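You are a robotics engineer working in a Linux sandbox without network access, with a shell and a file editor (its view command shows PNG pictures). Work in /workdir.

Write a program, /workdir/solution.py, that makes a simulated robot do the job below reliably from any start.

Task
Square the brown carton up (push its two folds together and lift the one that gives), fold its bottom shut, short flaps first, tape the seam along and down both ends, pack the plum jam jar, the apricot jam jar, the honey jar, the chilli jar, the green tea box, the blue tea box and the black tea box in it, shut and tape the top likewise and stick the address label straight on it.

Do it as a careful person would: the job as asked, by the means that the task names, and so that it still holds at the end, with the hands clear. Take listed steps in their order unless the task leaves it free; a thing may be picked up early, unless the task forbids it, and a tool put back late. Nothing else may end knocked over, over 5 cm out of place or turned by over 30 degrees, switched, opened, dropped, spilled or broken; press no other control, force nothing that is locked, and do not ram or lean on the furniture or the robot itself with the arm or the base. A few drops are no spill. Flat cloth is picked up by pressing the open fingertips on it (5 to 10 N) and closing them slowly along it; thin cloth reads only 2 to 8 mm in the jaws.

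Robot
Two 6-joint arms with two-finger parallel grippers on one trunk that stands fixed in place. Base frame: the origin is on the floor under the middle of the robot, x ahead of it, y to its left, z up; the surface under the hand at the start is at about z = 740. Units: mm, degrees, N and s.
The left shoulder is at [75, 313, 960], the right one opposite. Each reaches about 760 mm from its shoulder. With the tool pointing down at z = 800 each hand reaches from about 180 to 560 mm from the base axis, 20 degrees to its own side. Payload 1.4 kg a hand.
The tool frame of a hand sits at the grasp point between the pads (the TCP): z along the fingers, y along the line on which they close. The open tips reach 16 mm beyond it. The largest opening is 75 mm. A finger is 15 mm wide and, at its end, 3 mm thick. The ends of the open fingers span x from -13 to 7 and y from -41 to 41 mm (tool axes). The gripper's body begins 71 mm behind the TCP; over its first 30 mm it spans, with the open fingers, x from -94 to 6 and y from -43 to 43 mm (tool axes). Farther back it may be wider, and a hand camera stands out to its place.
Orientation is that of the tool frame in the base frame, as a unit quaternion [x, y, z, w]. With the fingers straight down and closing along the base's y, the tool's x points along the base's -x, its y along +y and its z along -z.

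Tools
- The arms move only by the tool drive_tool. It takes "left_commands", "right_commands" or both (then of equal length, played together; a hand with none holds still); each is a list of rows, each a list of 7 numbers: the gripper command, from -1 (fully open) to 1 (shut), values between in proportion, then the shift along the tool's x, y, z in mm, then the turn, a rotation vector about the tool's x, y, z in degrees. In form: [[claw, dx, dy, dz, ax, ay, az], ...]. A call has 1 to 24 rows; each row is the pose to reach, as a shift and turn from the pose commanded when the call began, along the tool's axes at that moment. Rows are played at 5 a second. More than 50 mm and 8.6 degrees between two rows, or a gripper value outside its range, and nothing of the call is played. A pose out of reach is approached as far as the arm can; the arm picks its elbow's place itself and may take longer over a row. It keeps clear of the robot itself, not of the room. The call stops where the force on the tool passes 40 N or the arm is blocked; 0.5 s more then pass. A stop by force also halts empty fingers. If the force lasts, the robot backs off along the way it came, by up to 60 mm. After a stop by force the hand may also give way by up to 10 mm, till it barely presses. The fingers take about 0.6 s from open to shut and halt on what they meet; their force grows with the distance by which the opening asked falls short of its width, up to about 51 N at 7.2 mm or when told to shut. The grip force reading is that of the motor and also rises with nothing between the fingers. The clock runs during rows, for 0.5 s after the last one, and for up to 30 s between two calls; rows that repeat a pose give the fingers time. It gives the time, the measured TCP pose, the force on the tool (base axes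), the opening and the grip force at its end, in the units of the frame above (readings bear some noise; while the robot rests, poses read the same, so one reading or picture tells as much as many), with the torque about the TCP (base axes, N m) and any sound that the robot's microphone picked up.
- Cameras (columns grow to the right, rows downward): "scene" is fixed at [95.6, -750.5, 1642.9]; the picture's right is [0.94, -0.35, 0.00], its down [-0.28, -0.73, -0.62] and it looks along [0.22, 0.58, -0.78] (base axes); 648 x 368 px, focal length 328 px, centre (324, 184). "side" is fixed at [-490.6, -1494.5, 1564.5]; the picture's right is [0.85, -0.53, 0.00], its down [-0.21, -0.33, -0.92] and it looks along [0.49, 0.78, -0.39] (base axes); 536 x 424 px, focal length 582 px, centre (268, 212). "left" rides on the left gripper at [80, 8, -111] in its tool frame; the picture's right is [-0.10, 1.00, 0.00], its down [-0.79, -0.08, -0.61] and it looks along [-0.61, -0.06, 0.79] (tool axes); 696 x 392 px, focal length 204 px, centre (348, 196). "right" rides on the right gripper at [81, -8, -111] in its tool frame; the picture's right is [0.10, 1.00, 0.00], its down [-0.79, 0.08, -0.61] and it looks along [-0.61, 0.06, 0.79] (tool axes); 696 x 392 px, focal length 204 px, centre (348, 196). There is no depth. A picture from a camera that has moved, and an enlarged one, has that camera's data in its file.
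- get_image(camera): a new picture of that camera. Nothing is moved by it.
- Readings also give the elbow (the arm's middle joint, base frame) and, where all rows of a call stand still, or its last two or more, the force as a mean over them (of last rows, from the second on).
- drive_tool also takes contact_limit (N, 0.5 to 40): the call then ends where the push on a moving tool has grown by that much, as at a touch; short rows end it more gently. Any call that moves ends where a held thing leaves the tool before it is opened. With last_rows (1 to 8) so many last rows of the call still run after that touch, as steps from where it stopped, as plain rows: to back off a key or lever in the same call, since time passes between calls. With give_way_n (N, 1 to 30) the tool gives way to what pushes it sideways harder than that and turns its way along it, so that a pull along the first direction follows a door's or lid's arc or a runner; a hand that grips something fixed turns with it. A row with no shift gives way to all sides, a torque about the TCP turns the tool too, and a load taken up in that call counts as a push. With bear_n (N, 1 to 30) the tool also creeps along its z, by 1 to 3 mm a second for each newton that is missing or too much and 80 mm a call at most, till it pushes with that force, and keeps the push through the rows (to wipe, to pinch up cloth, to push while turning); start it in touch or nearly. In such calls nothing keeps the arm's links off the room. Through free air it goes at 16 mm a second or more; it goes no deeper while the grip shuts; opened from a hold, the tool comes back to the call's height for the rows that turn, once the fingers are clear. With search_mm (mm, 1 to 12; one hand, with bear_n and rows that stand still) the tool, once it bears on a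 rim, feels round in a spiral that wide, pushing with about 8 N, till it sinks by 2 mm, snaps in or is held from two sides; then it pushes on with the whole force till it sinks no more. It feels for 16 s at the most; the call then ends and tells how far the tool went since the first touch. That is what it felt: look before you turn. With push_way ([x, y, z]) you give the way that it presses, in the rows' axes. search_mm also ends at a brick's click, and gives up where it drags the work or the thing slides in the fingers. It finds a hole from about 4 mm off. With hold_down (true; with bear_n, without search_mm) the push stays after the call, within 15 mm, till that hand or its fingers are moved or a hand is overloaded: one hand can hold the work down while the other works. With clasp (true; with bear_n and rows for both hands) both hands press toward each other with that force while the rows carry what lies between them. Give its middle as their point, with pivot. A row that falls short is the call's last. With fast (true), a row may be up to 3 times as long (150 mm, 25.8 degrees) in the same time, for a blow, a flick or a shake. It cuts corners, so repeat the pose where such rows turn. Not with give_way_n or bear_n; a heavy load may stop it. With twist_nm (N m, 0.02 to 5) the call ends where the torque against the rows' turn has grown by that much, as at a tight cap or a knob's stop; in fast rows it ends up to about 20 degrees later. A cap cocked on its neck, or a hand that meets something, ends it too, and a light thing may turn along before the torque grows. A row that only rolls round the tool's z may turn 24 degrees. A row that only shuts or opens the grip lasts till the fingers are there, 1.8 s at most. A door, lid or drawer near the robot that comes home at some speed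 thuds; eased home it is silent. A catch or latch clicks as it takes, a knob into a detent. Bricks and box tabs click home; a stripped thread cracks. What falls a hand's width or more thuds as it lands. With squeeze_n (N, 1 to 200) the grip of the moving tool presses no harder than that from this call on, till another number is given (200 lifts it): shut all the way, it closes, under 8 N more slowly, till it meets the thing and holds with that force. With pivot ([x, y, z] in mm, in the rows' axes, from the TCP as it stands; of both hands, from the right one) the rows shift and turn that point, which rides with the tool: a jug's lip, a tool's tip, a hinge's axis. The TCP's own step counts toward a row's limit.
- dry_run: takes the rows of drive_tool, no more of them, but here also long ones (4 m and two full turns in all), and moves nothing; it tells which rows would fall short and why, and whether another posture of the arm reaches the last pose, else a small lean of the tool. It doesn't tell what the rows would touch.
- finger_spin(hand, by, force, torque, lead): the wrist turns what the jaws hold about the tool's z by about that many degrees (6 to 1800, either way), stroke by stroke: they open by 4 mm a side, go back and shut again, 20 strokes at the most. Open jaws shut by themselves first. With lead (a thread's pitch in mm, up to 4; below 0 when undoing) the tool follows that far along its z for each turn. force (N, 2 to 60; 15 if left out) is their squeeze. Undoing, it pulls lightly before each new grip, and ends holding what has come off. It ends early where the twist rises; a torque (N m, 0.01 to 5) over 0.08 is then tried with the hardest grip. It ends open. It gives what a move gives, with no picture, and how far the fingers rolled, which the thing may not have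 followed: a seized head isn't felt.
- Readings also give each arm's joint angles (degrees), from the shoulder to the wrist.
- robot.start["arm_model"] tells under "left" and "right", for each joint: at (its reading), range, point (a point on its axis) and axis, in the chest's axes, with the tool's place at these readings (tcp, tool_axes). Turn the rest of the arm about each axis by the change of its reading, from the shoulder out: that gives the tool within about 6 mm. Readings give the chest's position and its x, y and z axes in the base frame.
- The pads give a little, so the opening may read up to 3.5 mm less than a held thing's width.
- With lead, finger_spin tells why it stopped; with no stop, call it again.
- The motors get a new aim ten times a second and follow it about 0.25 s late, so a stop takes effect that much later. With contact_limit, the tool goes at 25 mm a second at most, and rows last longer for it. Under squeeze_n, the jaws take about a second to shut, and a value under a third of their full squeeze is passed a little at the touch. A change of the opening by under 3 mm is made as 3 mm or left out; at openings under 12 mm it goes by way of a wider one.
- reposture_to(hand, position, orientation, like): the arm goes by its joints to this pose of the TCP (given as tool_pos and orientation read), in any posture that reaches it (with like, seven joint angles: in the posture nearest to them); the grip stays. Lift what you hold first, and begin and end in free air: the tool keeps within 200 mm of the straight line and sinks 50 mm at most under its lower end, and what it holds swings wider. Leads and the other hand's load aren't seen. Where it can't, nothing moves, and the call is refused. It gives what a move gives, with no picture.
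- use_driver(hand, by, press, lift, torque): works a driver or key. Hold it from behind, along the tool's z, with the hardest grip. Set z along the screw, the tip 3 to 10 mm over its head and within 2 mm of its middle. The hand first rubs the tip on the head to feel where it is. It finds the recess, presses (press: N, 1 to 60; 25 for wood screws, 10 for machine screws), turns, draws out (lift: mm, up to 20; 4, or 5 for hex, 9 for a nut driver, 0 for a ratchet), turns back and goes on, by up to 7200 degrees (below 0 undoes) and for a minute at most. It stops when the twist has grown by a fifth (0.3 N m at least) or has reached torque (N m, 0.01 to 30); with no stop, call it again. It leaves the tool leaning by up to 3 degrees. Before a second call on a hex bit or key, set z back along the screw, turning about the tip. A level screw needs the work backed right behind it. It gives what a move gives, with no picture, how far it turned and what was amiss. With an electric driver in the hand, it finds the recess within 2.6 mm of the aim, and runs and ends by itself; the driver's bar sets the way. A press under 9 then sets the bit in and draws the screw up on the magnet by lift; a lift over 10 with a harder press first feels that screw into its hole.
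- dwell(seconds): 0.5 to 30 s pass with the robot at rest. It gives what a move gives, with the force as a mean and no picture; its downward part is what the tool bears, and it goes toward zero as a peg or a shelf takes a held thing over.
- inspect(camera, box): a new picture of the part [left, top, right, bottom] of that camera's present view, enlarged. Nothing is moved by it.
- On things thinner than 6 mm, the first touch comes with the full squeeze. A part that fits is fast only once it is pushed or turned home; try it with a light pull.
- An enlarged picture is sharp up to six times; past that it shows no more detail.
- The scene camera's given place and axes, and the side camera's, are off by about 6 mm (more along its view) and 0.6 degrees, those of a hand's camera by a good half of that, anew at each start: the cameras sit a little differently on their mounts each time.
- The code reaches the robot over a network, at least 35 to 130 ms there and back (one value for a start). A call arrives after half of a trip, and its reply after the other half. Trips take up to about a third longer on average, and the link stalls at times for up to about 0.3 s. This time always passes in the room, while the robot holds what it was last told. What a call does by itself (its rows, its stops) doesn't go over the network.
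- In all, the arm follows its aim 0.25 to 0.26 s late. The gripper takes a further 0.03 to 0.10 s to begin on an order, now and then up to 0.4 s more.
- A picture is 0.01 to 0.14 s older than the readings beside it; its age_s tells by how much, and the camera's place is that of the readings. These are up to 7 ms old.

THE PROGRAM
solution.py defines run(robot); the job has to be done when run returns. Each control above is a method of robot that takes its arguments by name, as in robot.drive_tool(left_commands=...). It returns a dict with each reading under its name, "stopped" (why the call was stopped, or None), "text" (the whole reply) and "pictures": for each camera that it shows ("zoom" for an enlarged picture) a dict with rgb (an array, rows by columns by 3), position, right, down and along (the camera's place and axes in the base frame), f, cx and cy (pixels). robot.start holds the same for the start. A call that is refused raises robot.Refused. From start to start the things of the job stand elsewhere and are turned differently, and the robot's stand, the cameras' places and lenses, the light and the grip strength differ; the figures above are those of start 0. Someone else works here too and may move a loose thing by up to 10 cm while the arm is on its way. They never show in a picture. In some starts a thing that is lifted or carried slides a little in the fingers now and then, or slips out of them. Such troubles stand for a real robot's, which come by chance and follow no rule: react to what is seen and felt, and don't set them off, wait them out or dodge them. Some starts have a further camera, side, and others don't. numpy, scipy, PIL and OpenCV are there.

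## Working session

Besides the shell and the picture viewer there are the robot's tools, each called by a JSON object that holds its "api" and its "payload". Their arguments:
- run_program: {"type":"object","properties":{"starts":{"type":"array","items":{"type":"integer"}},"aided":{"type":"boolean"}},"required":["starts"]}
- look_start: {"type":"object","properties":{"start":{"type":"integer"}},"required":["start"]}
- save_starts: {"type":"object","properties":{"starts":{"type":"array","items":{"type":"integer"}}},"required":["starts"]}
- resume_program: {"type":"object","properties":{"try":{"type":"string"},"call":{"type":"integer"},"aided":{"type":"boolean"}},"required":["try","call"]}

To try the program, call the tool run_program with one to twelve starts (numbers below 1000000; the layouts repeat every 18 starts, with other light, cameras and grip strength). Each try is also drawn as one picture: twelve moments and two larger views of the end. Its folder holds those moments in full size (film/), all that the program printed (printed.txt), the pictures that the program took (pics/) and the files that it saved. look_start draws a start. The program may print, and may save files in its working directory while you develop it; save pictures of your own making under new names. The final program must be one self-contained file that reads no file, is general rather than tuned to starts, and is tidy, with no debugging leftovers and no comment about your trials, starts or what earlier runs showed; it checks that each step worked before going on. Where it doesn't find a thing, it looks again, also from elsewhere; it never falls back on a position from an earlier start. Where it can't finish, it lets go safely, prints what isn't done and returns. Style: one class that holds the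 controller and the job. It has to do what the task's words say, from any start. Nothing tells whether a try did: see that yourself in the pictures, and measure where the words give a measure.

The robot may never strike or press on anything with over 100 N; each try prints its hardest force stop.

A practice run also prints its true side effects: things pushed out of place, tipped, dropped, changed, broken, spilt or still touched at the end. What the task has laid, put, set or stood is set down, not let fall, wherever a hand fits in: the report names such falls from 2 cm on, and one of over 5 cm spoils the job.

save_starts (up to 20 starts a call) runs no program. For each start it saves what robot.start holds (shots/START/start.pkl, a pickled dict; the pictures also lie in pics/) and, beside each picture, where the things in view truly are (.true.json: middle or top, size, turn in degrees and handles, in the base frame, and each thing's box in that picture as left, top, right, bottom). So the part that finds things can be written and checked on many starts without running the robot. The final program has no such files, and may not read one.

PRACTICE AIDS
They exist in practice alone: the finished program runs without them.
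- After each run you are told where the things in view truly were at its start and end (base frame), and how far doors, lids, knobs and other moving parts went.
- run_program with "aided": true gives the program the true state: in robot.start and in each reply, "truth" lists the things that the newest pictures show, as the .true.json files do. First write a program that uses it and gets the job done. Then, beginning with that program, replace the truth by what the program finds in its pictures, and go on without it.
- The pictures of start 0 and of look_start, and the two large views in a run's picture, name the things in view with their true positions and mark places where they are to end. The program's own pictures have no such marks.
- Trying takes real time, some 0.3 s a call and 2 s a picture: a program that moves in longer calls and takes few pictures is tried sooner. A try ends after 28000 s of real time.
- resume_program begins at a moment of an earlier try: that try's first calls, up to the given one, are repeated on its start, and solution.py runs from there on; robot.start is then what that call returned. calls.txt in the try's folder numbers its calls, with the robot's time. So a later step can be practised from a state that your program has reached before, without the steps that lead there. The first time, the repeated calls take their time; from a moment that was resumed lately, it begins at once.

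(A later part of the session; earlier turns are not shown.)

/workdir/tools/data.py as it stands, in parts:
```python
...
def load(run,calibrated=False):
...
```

```bash
cd /workdir && cat tools/tr.py; python tools/tr.py 077_start67 424 436 honey | cut -c1-220; grep -n "gold\|honey" runs/077_start67/printed.txt | cut -c1-160 | head -20
```

```text
"""tr.py RUN n0 n1 [thing words]"""
import sys,pickle,glob,numpy as np
from scipy.spatial.transform import Rotation
np.set_printoptions(precision=0,suppress=True,linewidth=200)
D=pickle.load(open(glob.glob(f'/workdir/runs/{sys.argv[1]}*/shots.pkl')[0],'rb')); I=lambda v:str(np.round(v).astype(int).tolist()).replace(' ','')
for e in D['trace']:
    if int(sys.argv[2])<=e['n']<=int(sys.argv[3]):
        o=f"{e['n']} {e['where'].split('/')[-1]}"
        for h in e['moved']:
            a=e['arms'][h]; o+=f" {h[0]}{I(a['p'])} e{I(a['p']-a['aim'][0])} r{np.linalg.norm(Rotation.from_matrix(a['R']@a['aim'][1].T).as_rotvec(degrees=True)):.0f} F{I(a['F'])} w{a['w']:.0f}"
        for w in sys.argv[4:]:
            if w=='q': o+=''.join(' q'+I(e['arms'][h]['q']) for h in e['moved'])
            for k,t in e['truth'].items():
                if w!='q' and (k.endswith(w) or k.startswith(w)) : o+=f" |{w[:9]} "+(f"{t['now']:.0f}" if 'flap' in k else I(t['centre'])+(f" {t['yaw']:.0f}/{t['tilt']}" if 'yaw' in t else f" {t['now']:.0f}"))
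        print(o)
425 move:964 l[557,313,987] e[-4,0,-5] r1 F[0,0,-1] w0 |honey [766,255,771] -159/0
427 move:964 l[607,218,981] e[-1,-1,4] r0 F[-3,3,-1] w0 |honey [766,255,771] -159/0
429 move:964 l[565,221,929] e[-45,21,-7] r98 F[2,-1,0] w0 |honey [766,255,771] -159/0
430 move:964 l[610,201,930] e[0,1,-6] r1 F[4,-1,0] w0 |honey [766,255,771] -159/0
432 jaws:875 l[610,200,930] e[0,0,-7] r1 F[0,1,0] w25 |honey [766,255,771] -159/0
433 recover:2014 l[598,193,978] e[1,0,-4] r0 F[-1,0,-1] w25 |honey [766,255,771] -159/0
434 resume:817 |honey [766,255,771] -159/0
435 move:964 l[294,320,1022] e[-1,0,2] r1 F[1,0,2] w0 |honey [766,255,771] -159/0
436 jaws:875 l[294,319,1021] e[-1,-1,1] r0 F[1,0,0] w25 |honey [766,255,771] -159/0
3:  table {'near': np.float64(285.0), 'middle': np.float64(-5.0)} carton [476.8  31.2  -0.3] | chilli e=[13. -6.] z=771; plum e=[16. -5.] z=771; apricot e=[11. 
32:  [348|63] gold [381 303   2] d=[-5  1  0] s=0.86 k=0/1 plum e=[11. -4.] z=771
34:  [368|65] gold [471 481  -2] d=[1 0 0] s=0.74 k=0/1 apricot e=[12. -4.] z=771
36:  [387|67] gold [653 171   1] d=[0 3 0] s=0.88 k=0/1 chilli e=[13. -4.] z=771
37:  [401|68] gold [520 184 260] d=[0 4 0] s=0.87 k=0/1 chilli e=[11. -3.] z=771
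38:  [405|69] gold [522 184 260] d=[2 0 0] s=0.86 k=0/1 chilli e=[13. -3.] z=771
```

View /workdir/runs/077_start67/film.png

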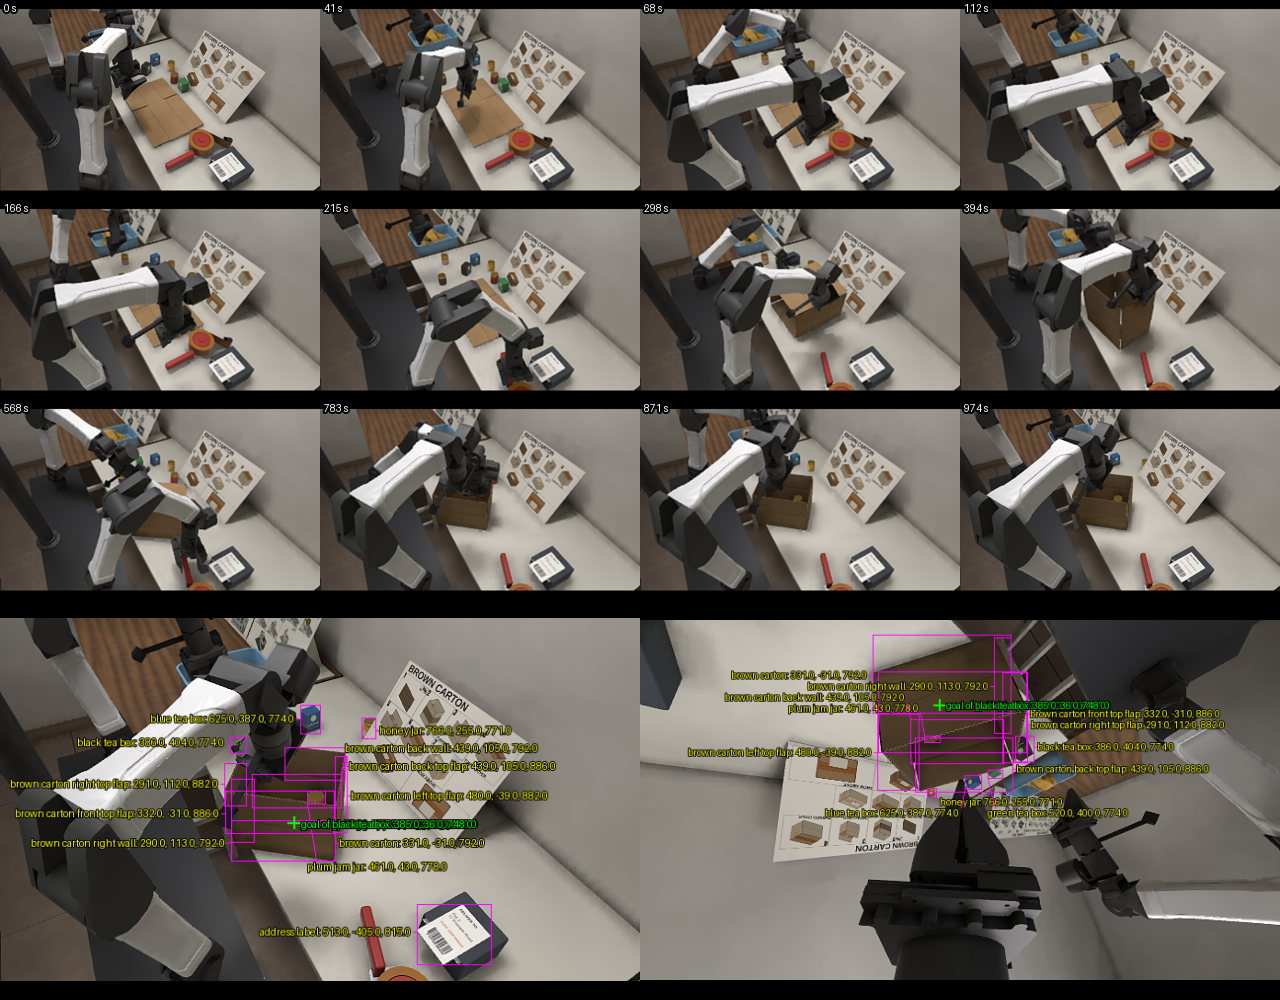

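```bash
cd /workdir && cat > /tmp/when.py <<'EOF'
import sys,pickle,glob,numpy as np
np.set_printoptions(precision=0,suppress=True,linewidth=200)
for f in sorted(glob.glob(f'/workdir/runs/{sys.argv[1]}*/shots.pkl')):
    D=pickle.load(open(f,'rb')); last={}
    for e in D['trace']:
        for k,t in e['truth'].items():
            if k.endswith((' jar','tea box','tape gun','feeder')):
                c=np.array(t['centre'],float)
                if k in last and np.linalg.norm(c[:2]-last[k][1][:2])>12:
                    d=min(np.linalg.norm(a['p']-last[k][1]) for a in e['arms'].values()); d2=min(np.linalg.norm(a['p']-c) for a in e['arms'].values())
                    if min(d,d2)>110 and c[2]<800 and last[k][1][2]<800: print(f.split('/')[3],k,last[k][0],'->',e['n'],e['where'],last[k][1],c,'hand dist',round(d),round(d2))
                last[k]=(e['n'],c)
EOF
python /tmp/when.py 077
```

```text
077_start67 honey jar 423 -> 425 photos/move:964 [749. 261. 771.] [766. 255. 771.] hand dist 294 306
077_start68 plum jam jar 539 -> 540 guarded/drag_to:1619 [509.  94. 778.] [513. -35. 778.] hand dist 156 163
077_start68 apricot jam jar 539 -> 540 guarded/drag_to:1619 [457.  12. 778.] [ 457. -115.  778.] hand dist 140 205
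077_start68 honey jar 539 -> 540 guarded/drag_to:1619 [408. 149. 778.] [415.  26. 778.] hand dist 186 146
077_start68 chilli jar 539 -> 540 guarded/drag_to:1619 [361. 131. 778.] [368.  10. 778.] hand dist 196 169
077_start68 green tea box 539 -> 540 guarded/drag_to:1619 [367.  71. 781.] [370. -50. 781.] hand dist 169 185
077_start68 blue tea box 539 -> 540 guarded/drag_to:1619 [463. 128. 777.] [469.   2. 778.] hand dist 166 142
077_start68 black tea box 539 -> 540 guarded/drag_to:1619 [414.  45. 777.] [416. -79. 777.] hand dist 147 187
077_start69 plum jam jar 522 -> 523 guarded/drag_to:1619 [474.  14. 778.] [511. -56. 778.] hand dist 140 172
077_start69 apricot jam jar 522 -> 523 guarded/drag_to:1619 [402. -64. 778.] [ 444. -138.  778.] hand dist 177 219
077_start69 honey jar 522 -> 523 guarded/drag_to:1619 [387.  94. 778.] [419.  18. 779.] hand dist 168 143
077_start69 chilli jar 522 -> 523 guarded/drag_to:1619 [335.  73. 778.] [369.  -5. 779.] hand dist 190 168
077_start69 green tea box 522 -> 523 guarded/drag_to:1619 [371. -19. 777.] [411. -95. 778.] hand dist 172 193
077_start69 blue tea box 522 -> 523 guarded/drag_to:1619 [328.  15. 781.] [365. -64. 782.] hand dist 188 189
077_start69 black tea box 522 -> 523 guarded/drag_to:1619 [427.  50. 777.] [462. -23. 778.] hand dist 144 149
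077_start69 black tea box 620 -> 621 slide/bring:1528 [464. -22. 777.] [465. -50. 777.] hand dist 121 145
077_start70 plum jam jar 564 -> 565 guarded/drag_to:1619 [323.  72. 778.] [356.  -6. 778.] hand dist 195 175
077_start70 apricot jam jar 564 -> 565 guarded/drag_to:1619 [375.  88. 778.] [407.  13. 778.] hand dist 168 147
077_start70 honey jar 564 -> 565 guarded/drag_to:1619 [399. -59. 778.] [ 439. -132.  778.] hand dist 175 216
077_start70 chilli jar 564 -> 565 guarded/drag_to:1619 [465.  19. 778.] [501. -51. 778.] hand dist 138 167
077_start70 green tea box 564 -> 565 guarded/drag_to:1619 [419.  52. 777.] [453. -20. 778.] hand dist 144 147
077_start70 blue tea box 564 -> 565 guarded/drag_to:1619 [358. -19. 777.] [396. -96. 778.] hand dist 178 198
077_start70 black tea box 564 -> 565 guarded/drag_to:1619 [318.  13. 781.] [354. -65. 781.] hand dist 194 196
077_start70 green tea box 659 -> 660 slide/bring:1528 [453. -22. 777.] [466. -32. 777.] hand dist 138 141
077_start71 plum jam jar 522 -> 523 guarded/drag_to:1619 [409. -64. 778.] [ 447. -136.  778.] hand dist 176 219
077_start71 apricot jam jar 522 -> 523 guarded/drag_to:1619 [476.  19. 778.] [510. -49. 778.] hand dist 140 169
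077_start71 honey jar 522 -> 523 guarded/drag_to:1619 [338.  74. 778.] [368.  -3. 778.] hand dist 187 168
077_start71 chilli jar 522 -> 523 guarded/drag_to:1619 [386.  85. 778.] [416.  11. 778.] hand dist 164 146
077_start71 green tea box 522 -> 523 guarded/drag_to:1619 [437.  54. 777.] [468. -17. 778.] hand dist 142 147
077_start71 blue tea box 522 -> 523 guarded/drag_to:1619 [379. -23. 777.] [415. -96. 778.] hand dist 169 194
077_start71 black tea box 522 -> 523 guarded/drag_to:1619 [332.  13. 781.] [366. -63. 781.] hand dist 185 189
077_start71 plum jam jar 591 -> 592 seal/tape:1873 [ 448. -137.  778.] [ 457. -126.  778.] hand dist 188 181
077_start71 apricot jam jar 591 -> 592 seal/tape:1873 [510. -50. 778.] [535. -53. 778.] hand dist 155 171
077_start71 honey jar 591 -> 592 seal/tape:1873 [369.  -4. 778.] [407.  21. 778.] hand dist 129 117
077_start71 chilli jar 591 -> 592 seal/tape:1873 [417.  10. 778.] [456.  25. 778.] hand dist 116 120
077_start71 green tea box 591 -> 592 seal/tape:1873 [468. -18. 777.] [501. -13. 777.] hand dist 127 141
077_start71 blue tea box 591 -> 592 seal/tape:1873 [416. -98. 777.] [433. -80. 777.] hand dist 158 147
077_start71 black tea box 591 -> 592 seal/tape:1873 [367. -64. 781.] [392. -38. 781.] hand dist 146 126
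077_start72 plum jam jar 559 -> 560 guarded/drag_to:1619 [370.  92. 778.] [398.  19. 778.] hand dist 172 149
077_start72 apricot jam jar 559 -> 560 guarded/drag_to:1619 [458.  23. 778.] [492. -42. 778.] hand dist 137 160
077_start72 honey jar 559 -> 560 guarded/drag_to:1619 [397. -52. 778.] [ 438. -121.  778.] hand dist 171 206
077_start72 chilli jar 559 -> 560 guarded/drag_to:1619 [317.  82. 778.] [346.   5. 778.] hand dist 201 178
077_start72 green tea box 559 -> 560 guarded/drag_to:1619 [353. -15. 777.] [390. -89. 778.] hand dist 178 194
077_start72 blue tea box 559 -> 560 guarded/drag_to:1619 [313.  20. 781.] [348. -58. 781.] hand dist 196 194
077_start72 black tea box 559 -> 560 guarded/drag_to:1619 [411.  52. 777.] [442. -17. 778.] hand dist 146 146
077_start72 black tea box 654 -> 655 slide/bring:1528 [444. -17. 777.] [452. -52. 777.] hand dist 112 140
077_start73 plum jam jar 482 -> 483 guarded/drag_to:1619 [385. 100. 778.] [411.  27. 778.] hand dist 170 145
077_start73 apricot jam jar 482 -> 483 guarded/drag_to:1619 [461.  19. 778.] [492. -50. 778.] hand dist 138 163
077_start73 honey jar 482 -> 483 guarded/drag_to:1619 [320.  87. 778.] [347.  10. 778.] hand dist 202 177
077_start73 chilli jar 482 -> 483 guarded/drag_to:1619 [396. -55. 778.] [ 432. -127.  778.] hand dist 173 211
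077_start73 green tea box 482 -> 483 guarded/drag_to:1619 [357. -13. 777.] [390. -88. 778.] hand dist 176 194
077_start73 blue tea box 482 -> 483 guarded/drag_to:1619 [419.  56. 777.] [447. -16. 778.] hand dist 146 146
077_start73 black tea box 482 -> 483 guarded/drag_to:1619 [321.  21. 781.] [352. -56. 781.] hand dist 192 192
077_start73 blue tea box 579 -> 580 slide/bring:1528 [451. -12. 777.] [460.  12. 777.] hand dist 119 143
077_start74 plum jam jar 518 -> 519 guarded/drag_to:1619 [330.  81. 778.] [359.   6. 778.] hand dist 193 172
077_start74 apricot jam jar 518 -> 519 guarded/drag_to:1619 [399. -56. 778.] [ 439. -126.  778.] hand dist 175 213
077_start74 honey jar 518 -> 519 guarded/drag_to:1619 [383.  94. 778.] [411.  23. 778.] hand dist 168 146
077_start74 chilli jar 518 -> 519 guarded/drag_to:1619 [465.  20. 778.] [498. -45. 778.] hand dist 140 166
077_start74 green tea box 518 -> 519 guarded/drag_to:1619 [325.  21. 781.] [358. -55. 781.] hand dist 189 190
077_start74 blue tea box 518 -> 519 guarded/drag_to:1619 [428.  55. 777.] [459. -13. 777.] hand dist 144 148
077_start74 black tea box 518 -> 519 guarded/drag_to:1619 [363. -17. 777.] [399. -89. 777.] hand dist 176 195
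077_start74 blue tea box 616 -> 617 slide/bring:1528 [461. -15. 777.] [468. -41. 777.] hand dist 125 144
077_start75 plum jam jar 561 -> 562 guarded/drag_to:1619 [386.  89. 778.] [412.  16. 779.] hand dist 163 144
077_start75 apricot jam jar 561 -> 562 guarded/drag_to:1619 [476.  19. 778.] [507. -46. 778.] hand dist 140 167
077_start75 honey jar 561 -> 562 guarded/drag_to:1619 [329.  75. 778.] [355.  -1. 779.] hand dist 190 172
077_start75 chilli jar 561 -> 562 guarded/drag_to:1619 [405. -61. 778.] [ 442. -131.  778.] hand dist 174 215
077_start75 green tea box 561 -> 562 guarded/drag_to:1619 [329.  20. 781.] [360. -56. 782.] hand dist 184 186
077_start75 blue tea box 561 -> 562 guarded/drag_to:1619 [431.  53. 777.] [459. -16. 778.] hand dist 142 146
077_start75 black tea box 561 -> 562 guarded/drag_to:1619 [365. -23. 777.] [399. -96. 778.] hand dist 174 197
077_start75 blue tea box 659 -> 660 slide/bring:1528 [461. -16. 777.] [469. -62. 777.] hand dist 116 137
077_start76 plum jam jar 658 -> 659 guarded/drag_to:1619 [405. -55. 778.] [ 442. -123.  778.] hand dist 171 209
077_start76 apricot jam jar 658 -> 659 guarded/drag_to:1619 [470.  20. 778.] [500. -43. 778.] hand dist 139 164
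077_start76 honey jar 658 -> 659 guarded/drag_to:1619 [328.  77. 778.] [354.   1. 778.] hand dist 193 174
077_start76 chilli jar 658 -> 659 guarded/drag_to:1619 [381.  91. 778.] [406.  20. 778.] hand dist 167 147
077_start76 green tea box 658 -> 659 guarded/drag_to:1619 [329.  17. 781.] [360. -58. 781.] hand dist 185 189
077_start76 blue tea box 658 -> 659 guarded/drag_to:1619 [427.  51. 777.] [455. -16. 778.] hand dist 143 146
077_start76 black tea box 658 -> 659 guarded/drag_to:1619 [372. -17. 777.] [405. -88. 778.] hand dist 170 191
077_start76 blue tea box 769 -> 770 slide/bring:1528 [458. -18. 777.] [463. -58. 777.] hand dist 116 138
077_start77 plum jam jar 545 -> 546 guarded/drag_to:1619 [323.  83. 778.] [349.   7. 779.] hand dist 197 175
077_start77 apricot jam jar 545 -> 546 guarded/drag_to:1619 [470.  24. 778.] [500. -41. 778.] hand dist 139 163
077_start77 honey jar 545 -> 546 guarded/drag_to:1619 [383. 104. 778.] [407.  33. 778.] hand dist 170 146
077_start77 chilli jar 545 -> 546 guarded/drag_to:1619 [400. -55. 778.] [ 436. -125.  778.] hand dist 173 211
077_start77 green tea box 545 -> 546 guarded/drag_to:1619 [323.  11. 781.] [354. -65. 781.] hand dist 190 195
077_start77 blue tea box 545 -> 546 guarded/drag_to:1619 [428.  57. 777.] [456. -11. 778.] hand dist 143 145
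077_start77 black tea box 545 -> 546 guarded/drag_to:1619 [368. -19. 777.] [401. -91. 778.] hand dist 172 194
077_start77 blue tea box 644 -> 645 slide/bring:1528 [459. -14. 777.] [467. -34. 777.] hand dist 128 143
```

```bash
cd /workdir && cat src/h_tape.py src/j_job.py; python tools/tr.py 077_start71 584 604 "back wall" "red tape" | cut -c1-200; sed -n '/\[5[3-9][0-9]|/,$p' runs/077_start71/printed.txt | grep -v "trouble t=" | cut -c1-170 | head -40
```

```text
    # ------------------------------------------------------------ the tape gun

    def gun_room(self, places, grip):
        """The right hand's room at the gun's handle, for each place of the gun."""
        poses = [placed(grip, x, GUN_HEIGHT) for x in places]
        blocks = self.surroundings() + self.things(self.gun)
        return np.minimum(self.room(self.right, poses, blocks, 49),
                          self.room(self.right, [moved(pose, 45 * Z) for pose in poses], blocks, 49))

    def parking(self):
        """A place out of the way where the hand can take the gun by either grip."""
        places = vec(*product(range(200, 560, 20), range(-640, -200, 20), [*range(-140, -30, 10), *range(30, 141, 10)]))
        balls = gun_balls(places)
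        free = np.min([gap(balls, block).min(1) for block in self.surroundings() + self.things(self.gun) + self.reserved()], 0)
        keep = self.on_table(balls[:, 4:], 15).all(1) & (free > 12)
        places, balls, free = places[keep], balls[keep], free[keep]
        room = np.min([free, self.gun_room(places, MOVING_GRIP), self.gun_room(places, TAPING_GRIP)], 0)
        cost = 6 * ~self.on_table(balls, 0).all(1) + .01 * abs(places - self.gun.x) @ (1, 1, 2)
        best = np.argsort(cost - np.minimum(room, 28))[:200]
        room = np.minimum(room[best], self.apart(balls[best], self.swept(self.right)[None]).min(1))
        if room.max(initial=0) < 4:
            raise RuntimeError("there is no place for the tape gun")
        return places[best[(np.minimum(room, 28) - cost[best]).argmax()]]

    def take_gun(self, grip):
        arm, gun = self.right, self.gun
        was = gun.x
        hover = self.reachable(arm, backed(placed(grip, was, GUN_HEIGHT), 80, grip=60))
        self.move(arm, hover, hold=2)
        self.find_gun([self.photo(arm)])
        if length(gun.x[:2] - was[:2]) > 25:
            raise RuntimeError("the tape gun is not where it was")
        self.stay(arm, hover)
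        pose = placed(grip, gun.x, GUN_HEIGHT)
        self.drive(arm, backed(pose, 40, grip=49), step=20, settle=1)
        self.take(arm, gun, pose, 23, 200, lambda: self.note_grip(grip))

    def lay_gun(self, x):
        arm, gun = self.right, self.gun
        self.move(arm, moved(placed(gun.grip, x, GUN_HEIGHT), 45 * Z), step=20)
        self.put(arm, placed(gun.grip, x, GUN_HEIGHT), 28)
        gun.x = x

    def move_gun(self, x):
        """Lay the gun at a place, by a grip that the hand can reach at both ends."""
        grip = max((MOVING_GRIP, TAPING_GRIP), key=lambda grip: self.gun_room([self.gun.x, x], grip).min())
        self.take_gun(grip)
        self.lay_gun(x)
        self.find_gun([self.photo(self.right)])

    def return_gun(self):
        gun = self.gun
        for _ in range(3):
            if length(gun.x[:2] - gun.home[:2]) < 15 and abs(wrap(gun.x[2] - gun.home[2])) < 6:
                return
            self.move_gun(gun.home)
        raise RuntimeError("the tape gun doesn't stay in its place")

    def park_gun(self):
        """Lay the gun where it is out of the way and can be taken for taping, unless it lies so."""
        for _ in range(3):
            balls = gun_balls(self.gun.x[None])
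            room = min(self.gun_room([self.gun.x], TAPING_GRIP)[0], self.apart(balls, self.swept(self.right)[None]).min(),
                       *[gap(balls, block).min() for block in self.reserved()])
            if room > 0:
                return
            self.move_gun(self.parking())

    def check_grip(self):
        """Measure how the gun lies in the fingers, from the outline of its roll."""
        arm, gun = self.right, self.gun
        view = self.photo(arm)
        hand = self.true_pose(arm, view.q)

        def grip(x):
            return Pose(gun.grip.p + x[:3], Rotation.from_rotvec(x[3:], degrees=True).as_matrix() @ gun.grip.R)

        def shape(x):
            return [(GUN_ROLL - grip(x).p) @ grip(x).R @ hand.R.T + hand.p]

        best = max((fit([view], "tape", shape, vec(0, 0, 0, 0, pitch, 0), (5, 3, 5, 2, 7, 2), reaches=(22, 14, 8, 4, 3))
                    for pitch in (0, -7, 7)), key=lambda one: one.support)
        if best.support < .55:
            raise RuntimeError("the tape gun doesn't lie right in the hand")
        self.note_grip(grip(best.x))

    def note_grip(self, grip):
        self.gun.grip = grip
        self.carry(self.right, np.c_[(GUN_BALLS[:, :3] - grip.p) @ grip.R, GUN_BALLS[:, 3]], GUN_WEIGHT,
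                   (GUN_CENTRE - grip.p) @ grip.R, (ROLLER - grip.p) @ grip.R)

    def ready_gun(self, height):
        """Bring the gun to the start of the seam."""
        self.park_gun()
        self.take_gun(TAPING_GRIP)
        self.site = (self.carton.x, height)
        self.approach(right=rolling(self.gun.grip, -200, 50, 85), step=20, hold=3)
        self.check_grip()

    def tape(self, height):
        """Roll the tape up one end wall, along the seam and down the other, and cut it there."""
        arm, gun = self.right, self.gun

        def roll(*stages, **options):
            self.work(right=[rolling(gun.grip, *stage) for stage in stages], **{"step": 8, "hold": 1, **options})

        def roller():
            p, R = self.pose(arm)[:2]
            return (p + R @ arm.point - (*self.carton.x[:2], TABLE + height)) @ rot(Z, self.carton.x[2])

        self.attempt(self.ready_gun, [arm], height)
        roll((-175, -20, 92), (-150, -46, 94), step=20, settle=2)
        roll((-130, -46, 94), (-130, -46, 94, 6.5 * Y), (-130, -46, 94, 6.5 * Y), (-130, -10, 94, 6.5 * Y))
        for z in range(-5, 40, 5):
            roll((-130, z, 94, 2 * Y))
            if roller()[1] > -119:
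                break
        roll((-112, 16, 92), (-110, 14, 92, -6.5 * Z), step=6)
        roll((-60, 14, 86, -8 * Z), (-15, 14, 84, -10 * Z))
        self.work([sweeping(FAR, 90), sweeping(FAR, 90, 0, 25), moved(anchoring(30), 25 * Y), anchoring(10)])
        self.work([anchoring(0), anchoring(0, 15)], step=8, hold=1)
        roll((60, 14, 62, -8 * Z), (108, 14, 45, -6.5 * Z), turn=3)
        roll((112, 14, 42), (130, 14, 42), (138, 0, 42), (134, -10, 42))
        roll((131, -10, 42, -6.5 * Y), (131, -10, 42, -6.5 * Y), (131, -46, 40, -6.5 * Y))
        roll((131, -46, 58, -3 * Y), turn=3)
        roll((140, -50, 58), (180, -50, 58))
        roll((180, 50, 62), (60, 50, 80), (-170, 50, 90), step=20, hold=3)
        self.check_hold(arm)
        with suppress(RuntimeError):
            self.check_grip()
        self.work([anchoring(0), anchoring(40)])
        self.carton.maybe = [(carton_at(self.carton.x, 0, FLAP_STAGES[3]), self.carton.stance)]
        self.rest(self.left)
        self.lay_gun(gun.x)

    def check_tape(self, height):
        """Look from both ends for the strip: all along the seam, and down both end walls."""
        carton, views = self.carton, []
        spots = [(vec(0, y, height + 2), Z) for y in range(-100, 101, 25)]
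        spots += [(vec(0, end * 123.5, height - down), end * Y) for end in (-1, 1) for down in (12, 28)]

        def shows(view, point, normal):
            points = place([point + np.outer((-45, -9, 9, 45), X)], carton.x)[0]
            pixels = project(view, points)
            red, _, blue = sample(view.colour, pixels).T + .01
            brighter, bluer = (values[1:3].sum() / values[::3].sum() for values in (red, blue / red))
            facing = unit(view.p - points[1]) @ rot(Z, carton.x[2]) @ normal > .15
            return facing and not sample(view.hidden, pixels, 1.0).any() and brighter - bluer > .13

        for count in (1, 2):
            for arm in (self.right, self.left):
                target, end = place([vec(0, -80 * arm.side, height - 10)], carton.x)[0], carton.x[2] - 90 * arm.side
                views += self.photos(arm, target, 280, count, rises=(30, 55), turns=(end - 46, end - 10), squint=45)
                self.rest(arm)
            self.find_carton(*self.arms, views=views)
            bare = [normal for point, normal in spots if not any(shows(view, point, normal) for view in views)]
            if len(bare) < 2 and all(normal is Z for normal in bare) and carton.x[6:].min() > 75:
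                return
        raise RuntimeError("the tape is not all on")
    # ------------------------------------------------------------ the job

    def recover(self, arms):
        """Free the hands after trouble: what they still hold goes back, what they lost is looked for."""
        for arm in arms:
            lost = arm.held if arm.held and self.width(arm) < arm.girth - 6 else None
            below = vec(*self.pose(arm).p[:2], TABLE)
            if lost:
                arm.held = None
                self.carry(arm)
                self.forget(lost)
            if not arm.held and self.width(arm) < 20:
                self.jaws(arm, 25)
            with suppress(RuntimeError):
                self.drive(arm, self.reachable(arm, moved(backed(arm.aim, 25), 25 * Z)), step=15, hold=1)
            self.resume(arm)
            if arm.held:
                self.move(arm, self.reachable(arm, moved(arm.source, 45 * Z, grip=SHUT)), step=20)
                self.put(arm, arm.source, 22)
            elif lost is self.gun and lost:
                self.gun.x = vec(*below[:2], self.gun.x[2])
                self.find_gun(self.views_of(below, [arm], 3), 250)
            elif lost:
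                self.find_goods(self.views_of(below, [arm], 3))
        carton = self.carton
        if len(arms) > 1 and carton and (carton.stance is BOTTOM_UP or carton.stance is UPRIGHT):
            carton.maybe += [(carton_at(carton.x, carton.x[3], flaps), carton.stance) for flaps in FLAP_STAGES]
        elif len(arms) > 1 and carton and carton.stance is LYING:
            carton.maybe += [(carton_at(carton.x, shear), LYING) for shear in (-62, -45, -25, 0, 25)]
        self.rest(*arms)

    def attempt(self, step, arms, *arguments):
        """Do a step; after trouble, free the given hands and try again. With both, the carton is measured anew."""
        for tries_left in range(4, -1, -1):
            try:
                if tries_left < 4:
                    self.recover(arms)
                    if len(arms) > 1:
                        self.find_carton(*arms, turn=48)
                return step(*arguments)
            except RuntimeError as trouble:
                self.patience -= 1
                if not tries_left or self.patience < 0:
                    raise
                print(f"Trying again: {trouble}.")

    def open_carton(self, leans):
        self.attempt(self.park_gun, [self.right])
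        self.rest(self.right)
        self.attempt(self.make_room, [self.left])
        self.square_up(leans)

    def seal(self, fold, height):
        fold()
        self.tape(height)
        self.check_tape(height)

    def run(self):
        steps = list(self.steps())
        try:
            self.survey()
            while steps:
                self.attempt(*steps[0][1:])
                del steps[0]
            print("The carton is packed, taped and labelled.")
        except RuntimeError as trouble:
            with suppress(RuntimeError):
                self.recover(self.arms)
            print(f"Stopped: {trouble}. Not done: {', '.join(step[0] for step in steps)}.")

    def steps(self):
        """The job's steps: what each is called, its method and arguments, and the hands that it needs."""
        both, right = self.arms, [self.right]
        yield "squaring the carton up", self.open_carton, both, cycle(((32, 1), (38, -4), (30, -3), (42, 1)))
        yield "standing it bottom up", self.stand_bottom_up, both
        yield "shutting and taping the bottom", self.seal, both, self.fold_bottom, 187
        yield "turning it upright", self.turn_upright, both
        yield "sliding it to the goods", self.drag_to, both, "packing"
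        yield "packing", self.pack, [self.left]
        yield "sliding it back", self.drag_to, both, "closing"
        yield "shutting and taping the top", self.seal, both, self.fold_top, 102.5
        yield "turning it for the label", self.turn_for_label, both
        yield "putting the tape gun back", self.return_gun, right
        yield "labelling", self.label_carton, both
584 tape:1868 r[575,-155,1016] e[0,-2,-14] r1 F[1,-1,-6] w22 |back wall [486,15,792] 92 |red tape [596,-168,961] -133/68
585 tape:1868 r[575,-155,1023] e[1,-1,-12] r1 F[2,-1,-5] w22 |back wall [486,15,792] 92 |red tape [597,-168,969] -133/68
586 tape:1868 r[575,-155,1028] e[1,-1,-12] r1 F[2,-2,-6] w22 |back wall [486,15,792] 92 |red tape [597,-168,973] -134/68
587 tape:1868 r[574,-155,1035] e[-1,-1,-10] r1 F[1,-1,-4] w22 |back wall [486,15,792] 92 |red tape [595,-167,981] -136/68
588 tape:1868 r[571,-154,1041] e[-4,0,-10] r2 F[1,-1,-4] w22 |back wall [486,15,792] 92 |red tape [591,-166,986] -138/68
589 tape:1868 r[561,-147,1038] e[-14,6,-17] r5 F[0,0,-5] w22 |back wall [486,15,792] 92 |red tape [577,-158,983] -144/67
590 tape:1871 r[551,-138,1040] e[-3,0,0] r1 F[3,1,6] w22 |back wall [486,15,792] 92 |red tape [571,-148,990] -135/69
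591 tape:1872 r[462,-75,1044] e[7,-8,-1] r4 F[3,-1,7] w22 |back wall [486,14,792] 92 |red tape [493,-93,1000] -102/69
592 tape:1873 l[425,9,893] e[-27,-17,24] r8 F[-9,0,4] w0 |back wall [525,15,792] 92 |red tape [491,-90,999] -105/69
593 tape:1874 l[421,10,855] e[-32,-16,-4] r7 F[-3,-5,14] w0 |back wall [528,17,792] 92 |red tape [489,-89,999] -106/69
594 tape:1875 r[323,19,1021] e[66,-57,8] r13 F[0,-1,5] w22 |back wall [528,17,792] 92 |red tape [364,-10,990] -75/69
595 tape:1875 r[244,72,971] e[-13,-5,-42] r7 F[-1,-3,-5] w22 |back wall [529,18,792] 92 |red tape [287,40,943] -69/68
596 tape:1876 r[228,97,980] e[-1,0,-4] r1 F[-2,1,-2] w22 |back wall [529,18,792] 92 |red tape [272,66,956] -65/75
597 tape:1877 r[228,88,939] e[1,-11,-4] r4 F[-7,2,-1] w22 |back wall [529,18,792] 92 |red tape [269,55,920] -67/75
598 tape:1878 r[269,63,973] e[0,-5,0] r2 F[-5,2,-2] w22 |back wall [534,22,792] 92 |red tape [303,34,938] -79/69
599 tape:1879 r[227,98,966] e[-2,1,-3] r1 F[0,-3,-5] w22 |back wall [534,22,792] 92 |red tape [262,68,929] -80/69
600 tape:1880 r[473,-85,1074] e[-124,84,-4] r6 F[-3,-1,-6] w22 |back wall [534,22,792] 92 |red tape [496,-104,1026] -115/64
601 tape:1880 r[594,-175,1077] e[-3,-6,-2] r1 F[-4,1,-6] w22 |back wall [534,22,792] 92 |red tape [614,-192,1026] -125/64
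603 tape:1884 l[444,15,904] e[-9,-11,4] r2 F[-2,-1,1] w0 |back wall [534,22,792] 92 |red tape [615,-192,1026] -125/64
604 move:964 l[293,321,1022] e[-2,1,2] r0 F[2,0,2] w0 |red tape [615,-192,1026] -125/64
  [532|84] carton [429 -55  55   1  -1   1   1   0] d=[1 5 1] s=0.89 k=0/1 true [436. -58. 792.] yaw 55 wall 88 bb90 fb90 lb90 rb90 bt1 ft1 lt1 rt0
== sliding it back: n=532 t=1041 shots=84
  [564|86] carton [427 -52  54   1  90  88  91  89] d=[-1  3 -1] s=0.96 k=0/1 true [437. -57. 792.] yaw 54 wall 88 bb90 fb90 lb90 rb90 bt90 ft90 lt90 rt90
  [567|87] tape gun [ 537 -323  -70] d=[-3  1  1] s=0.82 k=0/1 true [546.0, -322.0, 769.0] -70.0
  [577|88] grip roller [-15.5   5.7  57. ] support 0.09
  ## 600 the left forearm leant on something, up to 8 N
  [602|89] grip roller [-5.3  6.1 33.8] support 0.84
  [617|91] carton [465 -35  43   1  88  88  53  46] d=[ 37  17 -11] s=0.87 k=1/2 true [472. -36. 792.] yaw 43 wall 88 bb90 fb90 lb90 rb90 bt44 ft53 lt89 rt89
  [629|95] carton [465 -33  43   2  89  88  54  45] d=[0 1 0] s=0.89 k=0/1 true [472. -36. 792.] yaw 43 wall 88 bb90 fb90 lb90 rb90 bt44 ft53 lt89 rt89
  !! [629|95] seal:2055/check_tape:1912
Trying again: the tape is not all on.
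  [643|97] carton [464 -33  43   2  88  89  53  45] d=[-1  0  0] s=0.90 k=0/6 true [472. -36. 792.] yaw 43 wall 88 bb90 fb90 lb90 rb90 bt44 ft53 lt89 rt89
  [658|99] carton [464 -29  41   2  90  89  91  92] d=[ 0  4 -1] s=0.93 k=0/1 true [474. -34. 792.] yaw 41 wall 88 bb90 fb90 lb90 rb90 bt90 ft90 lt90 rt90
  [660|100] tape gun [ 537 -329  -70] d=[ 0 -6  0] s=0.89 k=0/1 true [545.0, -329.0, 769.0] -70.0
  [669|101] grip roller [-4.   4.4 36.4] support 0.28
  ## 673 heard: rip, snap, rip
  ## 685 right hand out of reach, approached as far as the arm can: row 4 (row 4: the arm would meet the other arm; short by 4.0 mm and 1.0 degrees)
  !! [685|101] seal:2054/tape:1875/roll:1858
Trying again: right hand out of reach, approached as far as the arm can: row 4 (row 4: the arm would meet the other arm; short by 4.0 mm and 1.0 degrees).
  ## 688 the left forearm leant on something, up to 4 N
  ## 692 heard: snap
  [708|103] carton [467 -32  41   2  90  89  89  87] d=[ 3 -3  0] s=0.92 k=0/6 true [474. -35. 792.] yaw 41 wall 88 bb90 fb90 lb90 rb90 bt90 ft90 lt90 rt90
  [724|105] carton [466 -31  41   2  90  88  89  90] d=[-1  1  0] s=0.96 k=0/1 true [475. -36. 792.] yaw 41 wall 88 bb90 fb90 lb90 rb90 bt90 ft90 lt90 rt90
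  [728|106] tape gun [ 545 -341  -70] d=[  8 -12   0] s=0.91 k=0/1 true [554.0, -340.0, 769.0] -70.0
  [738|107] grip roller [-3.9  3.   3.2] support 0.94
  ## 742 heard: rip, snap, rip
  ## 754 right hand out of reach, approached as far as the arm can: row 6 (row 6: the arm would meet the other arm; short by 5.0 mm and 1.0 degrees)
  !! [754|107] seal:2054/tape:1875/roll:1858
Trying again: right hand out of reach, approached as far as the arm can: row 6 (row 6: the arm would meet the other arm; short by 5.0 mm and 1.0 degrees).
  ## 757 the left forearm leant on something, up to 8 N
  ## 758 the left forearm leant on something, up to 4 N
  ## 759 the left forearm leant on something, up to 4 N
  ## 761 heard: snap
  [777|109] carton [471 -32  41   2  90  88  89  89] d=[ 5 -1  0] s=0.93 k=0/6 true [478. -36. 792.] yaw 41 wall 88 bb90 fb90 lb90 rb90 bt90 ft90 lt90 rt90
  [792|111] carton [470 -31  41   2  90  89  90  90] d=[-1  1  0] s=0.97 k=0/1 true [478. -36. 792.] yaw 41 wall 88 bb90 fb90 lb90 rb90 bt90 ft90 lt90 rt90
  [795|112] tape gun [ 535 -343  -67] d=[-10  -2   3] s=0.84 k=0/1 true [543.0, -342.0, 769.0] -67.0
  ## 803 stopped in row 24 (right hand): the arm was blocked; the commanded pose is now the measured one
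  !! [803|112] ready_gun:1850/approach:970/move:964
Trying again: stopped in row 24 (right hand): the arm was blocked; the commanded pose is now the measured one.
  [817|113] tape gun [ 530 -344  -65] d=[-4 -1  2] s=0.83 k=0/1 true [538.0, -344.0, 769.0] -65.0
```

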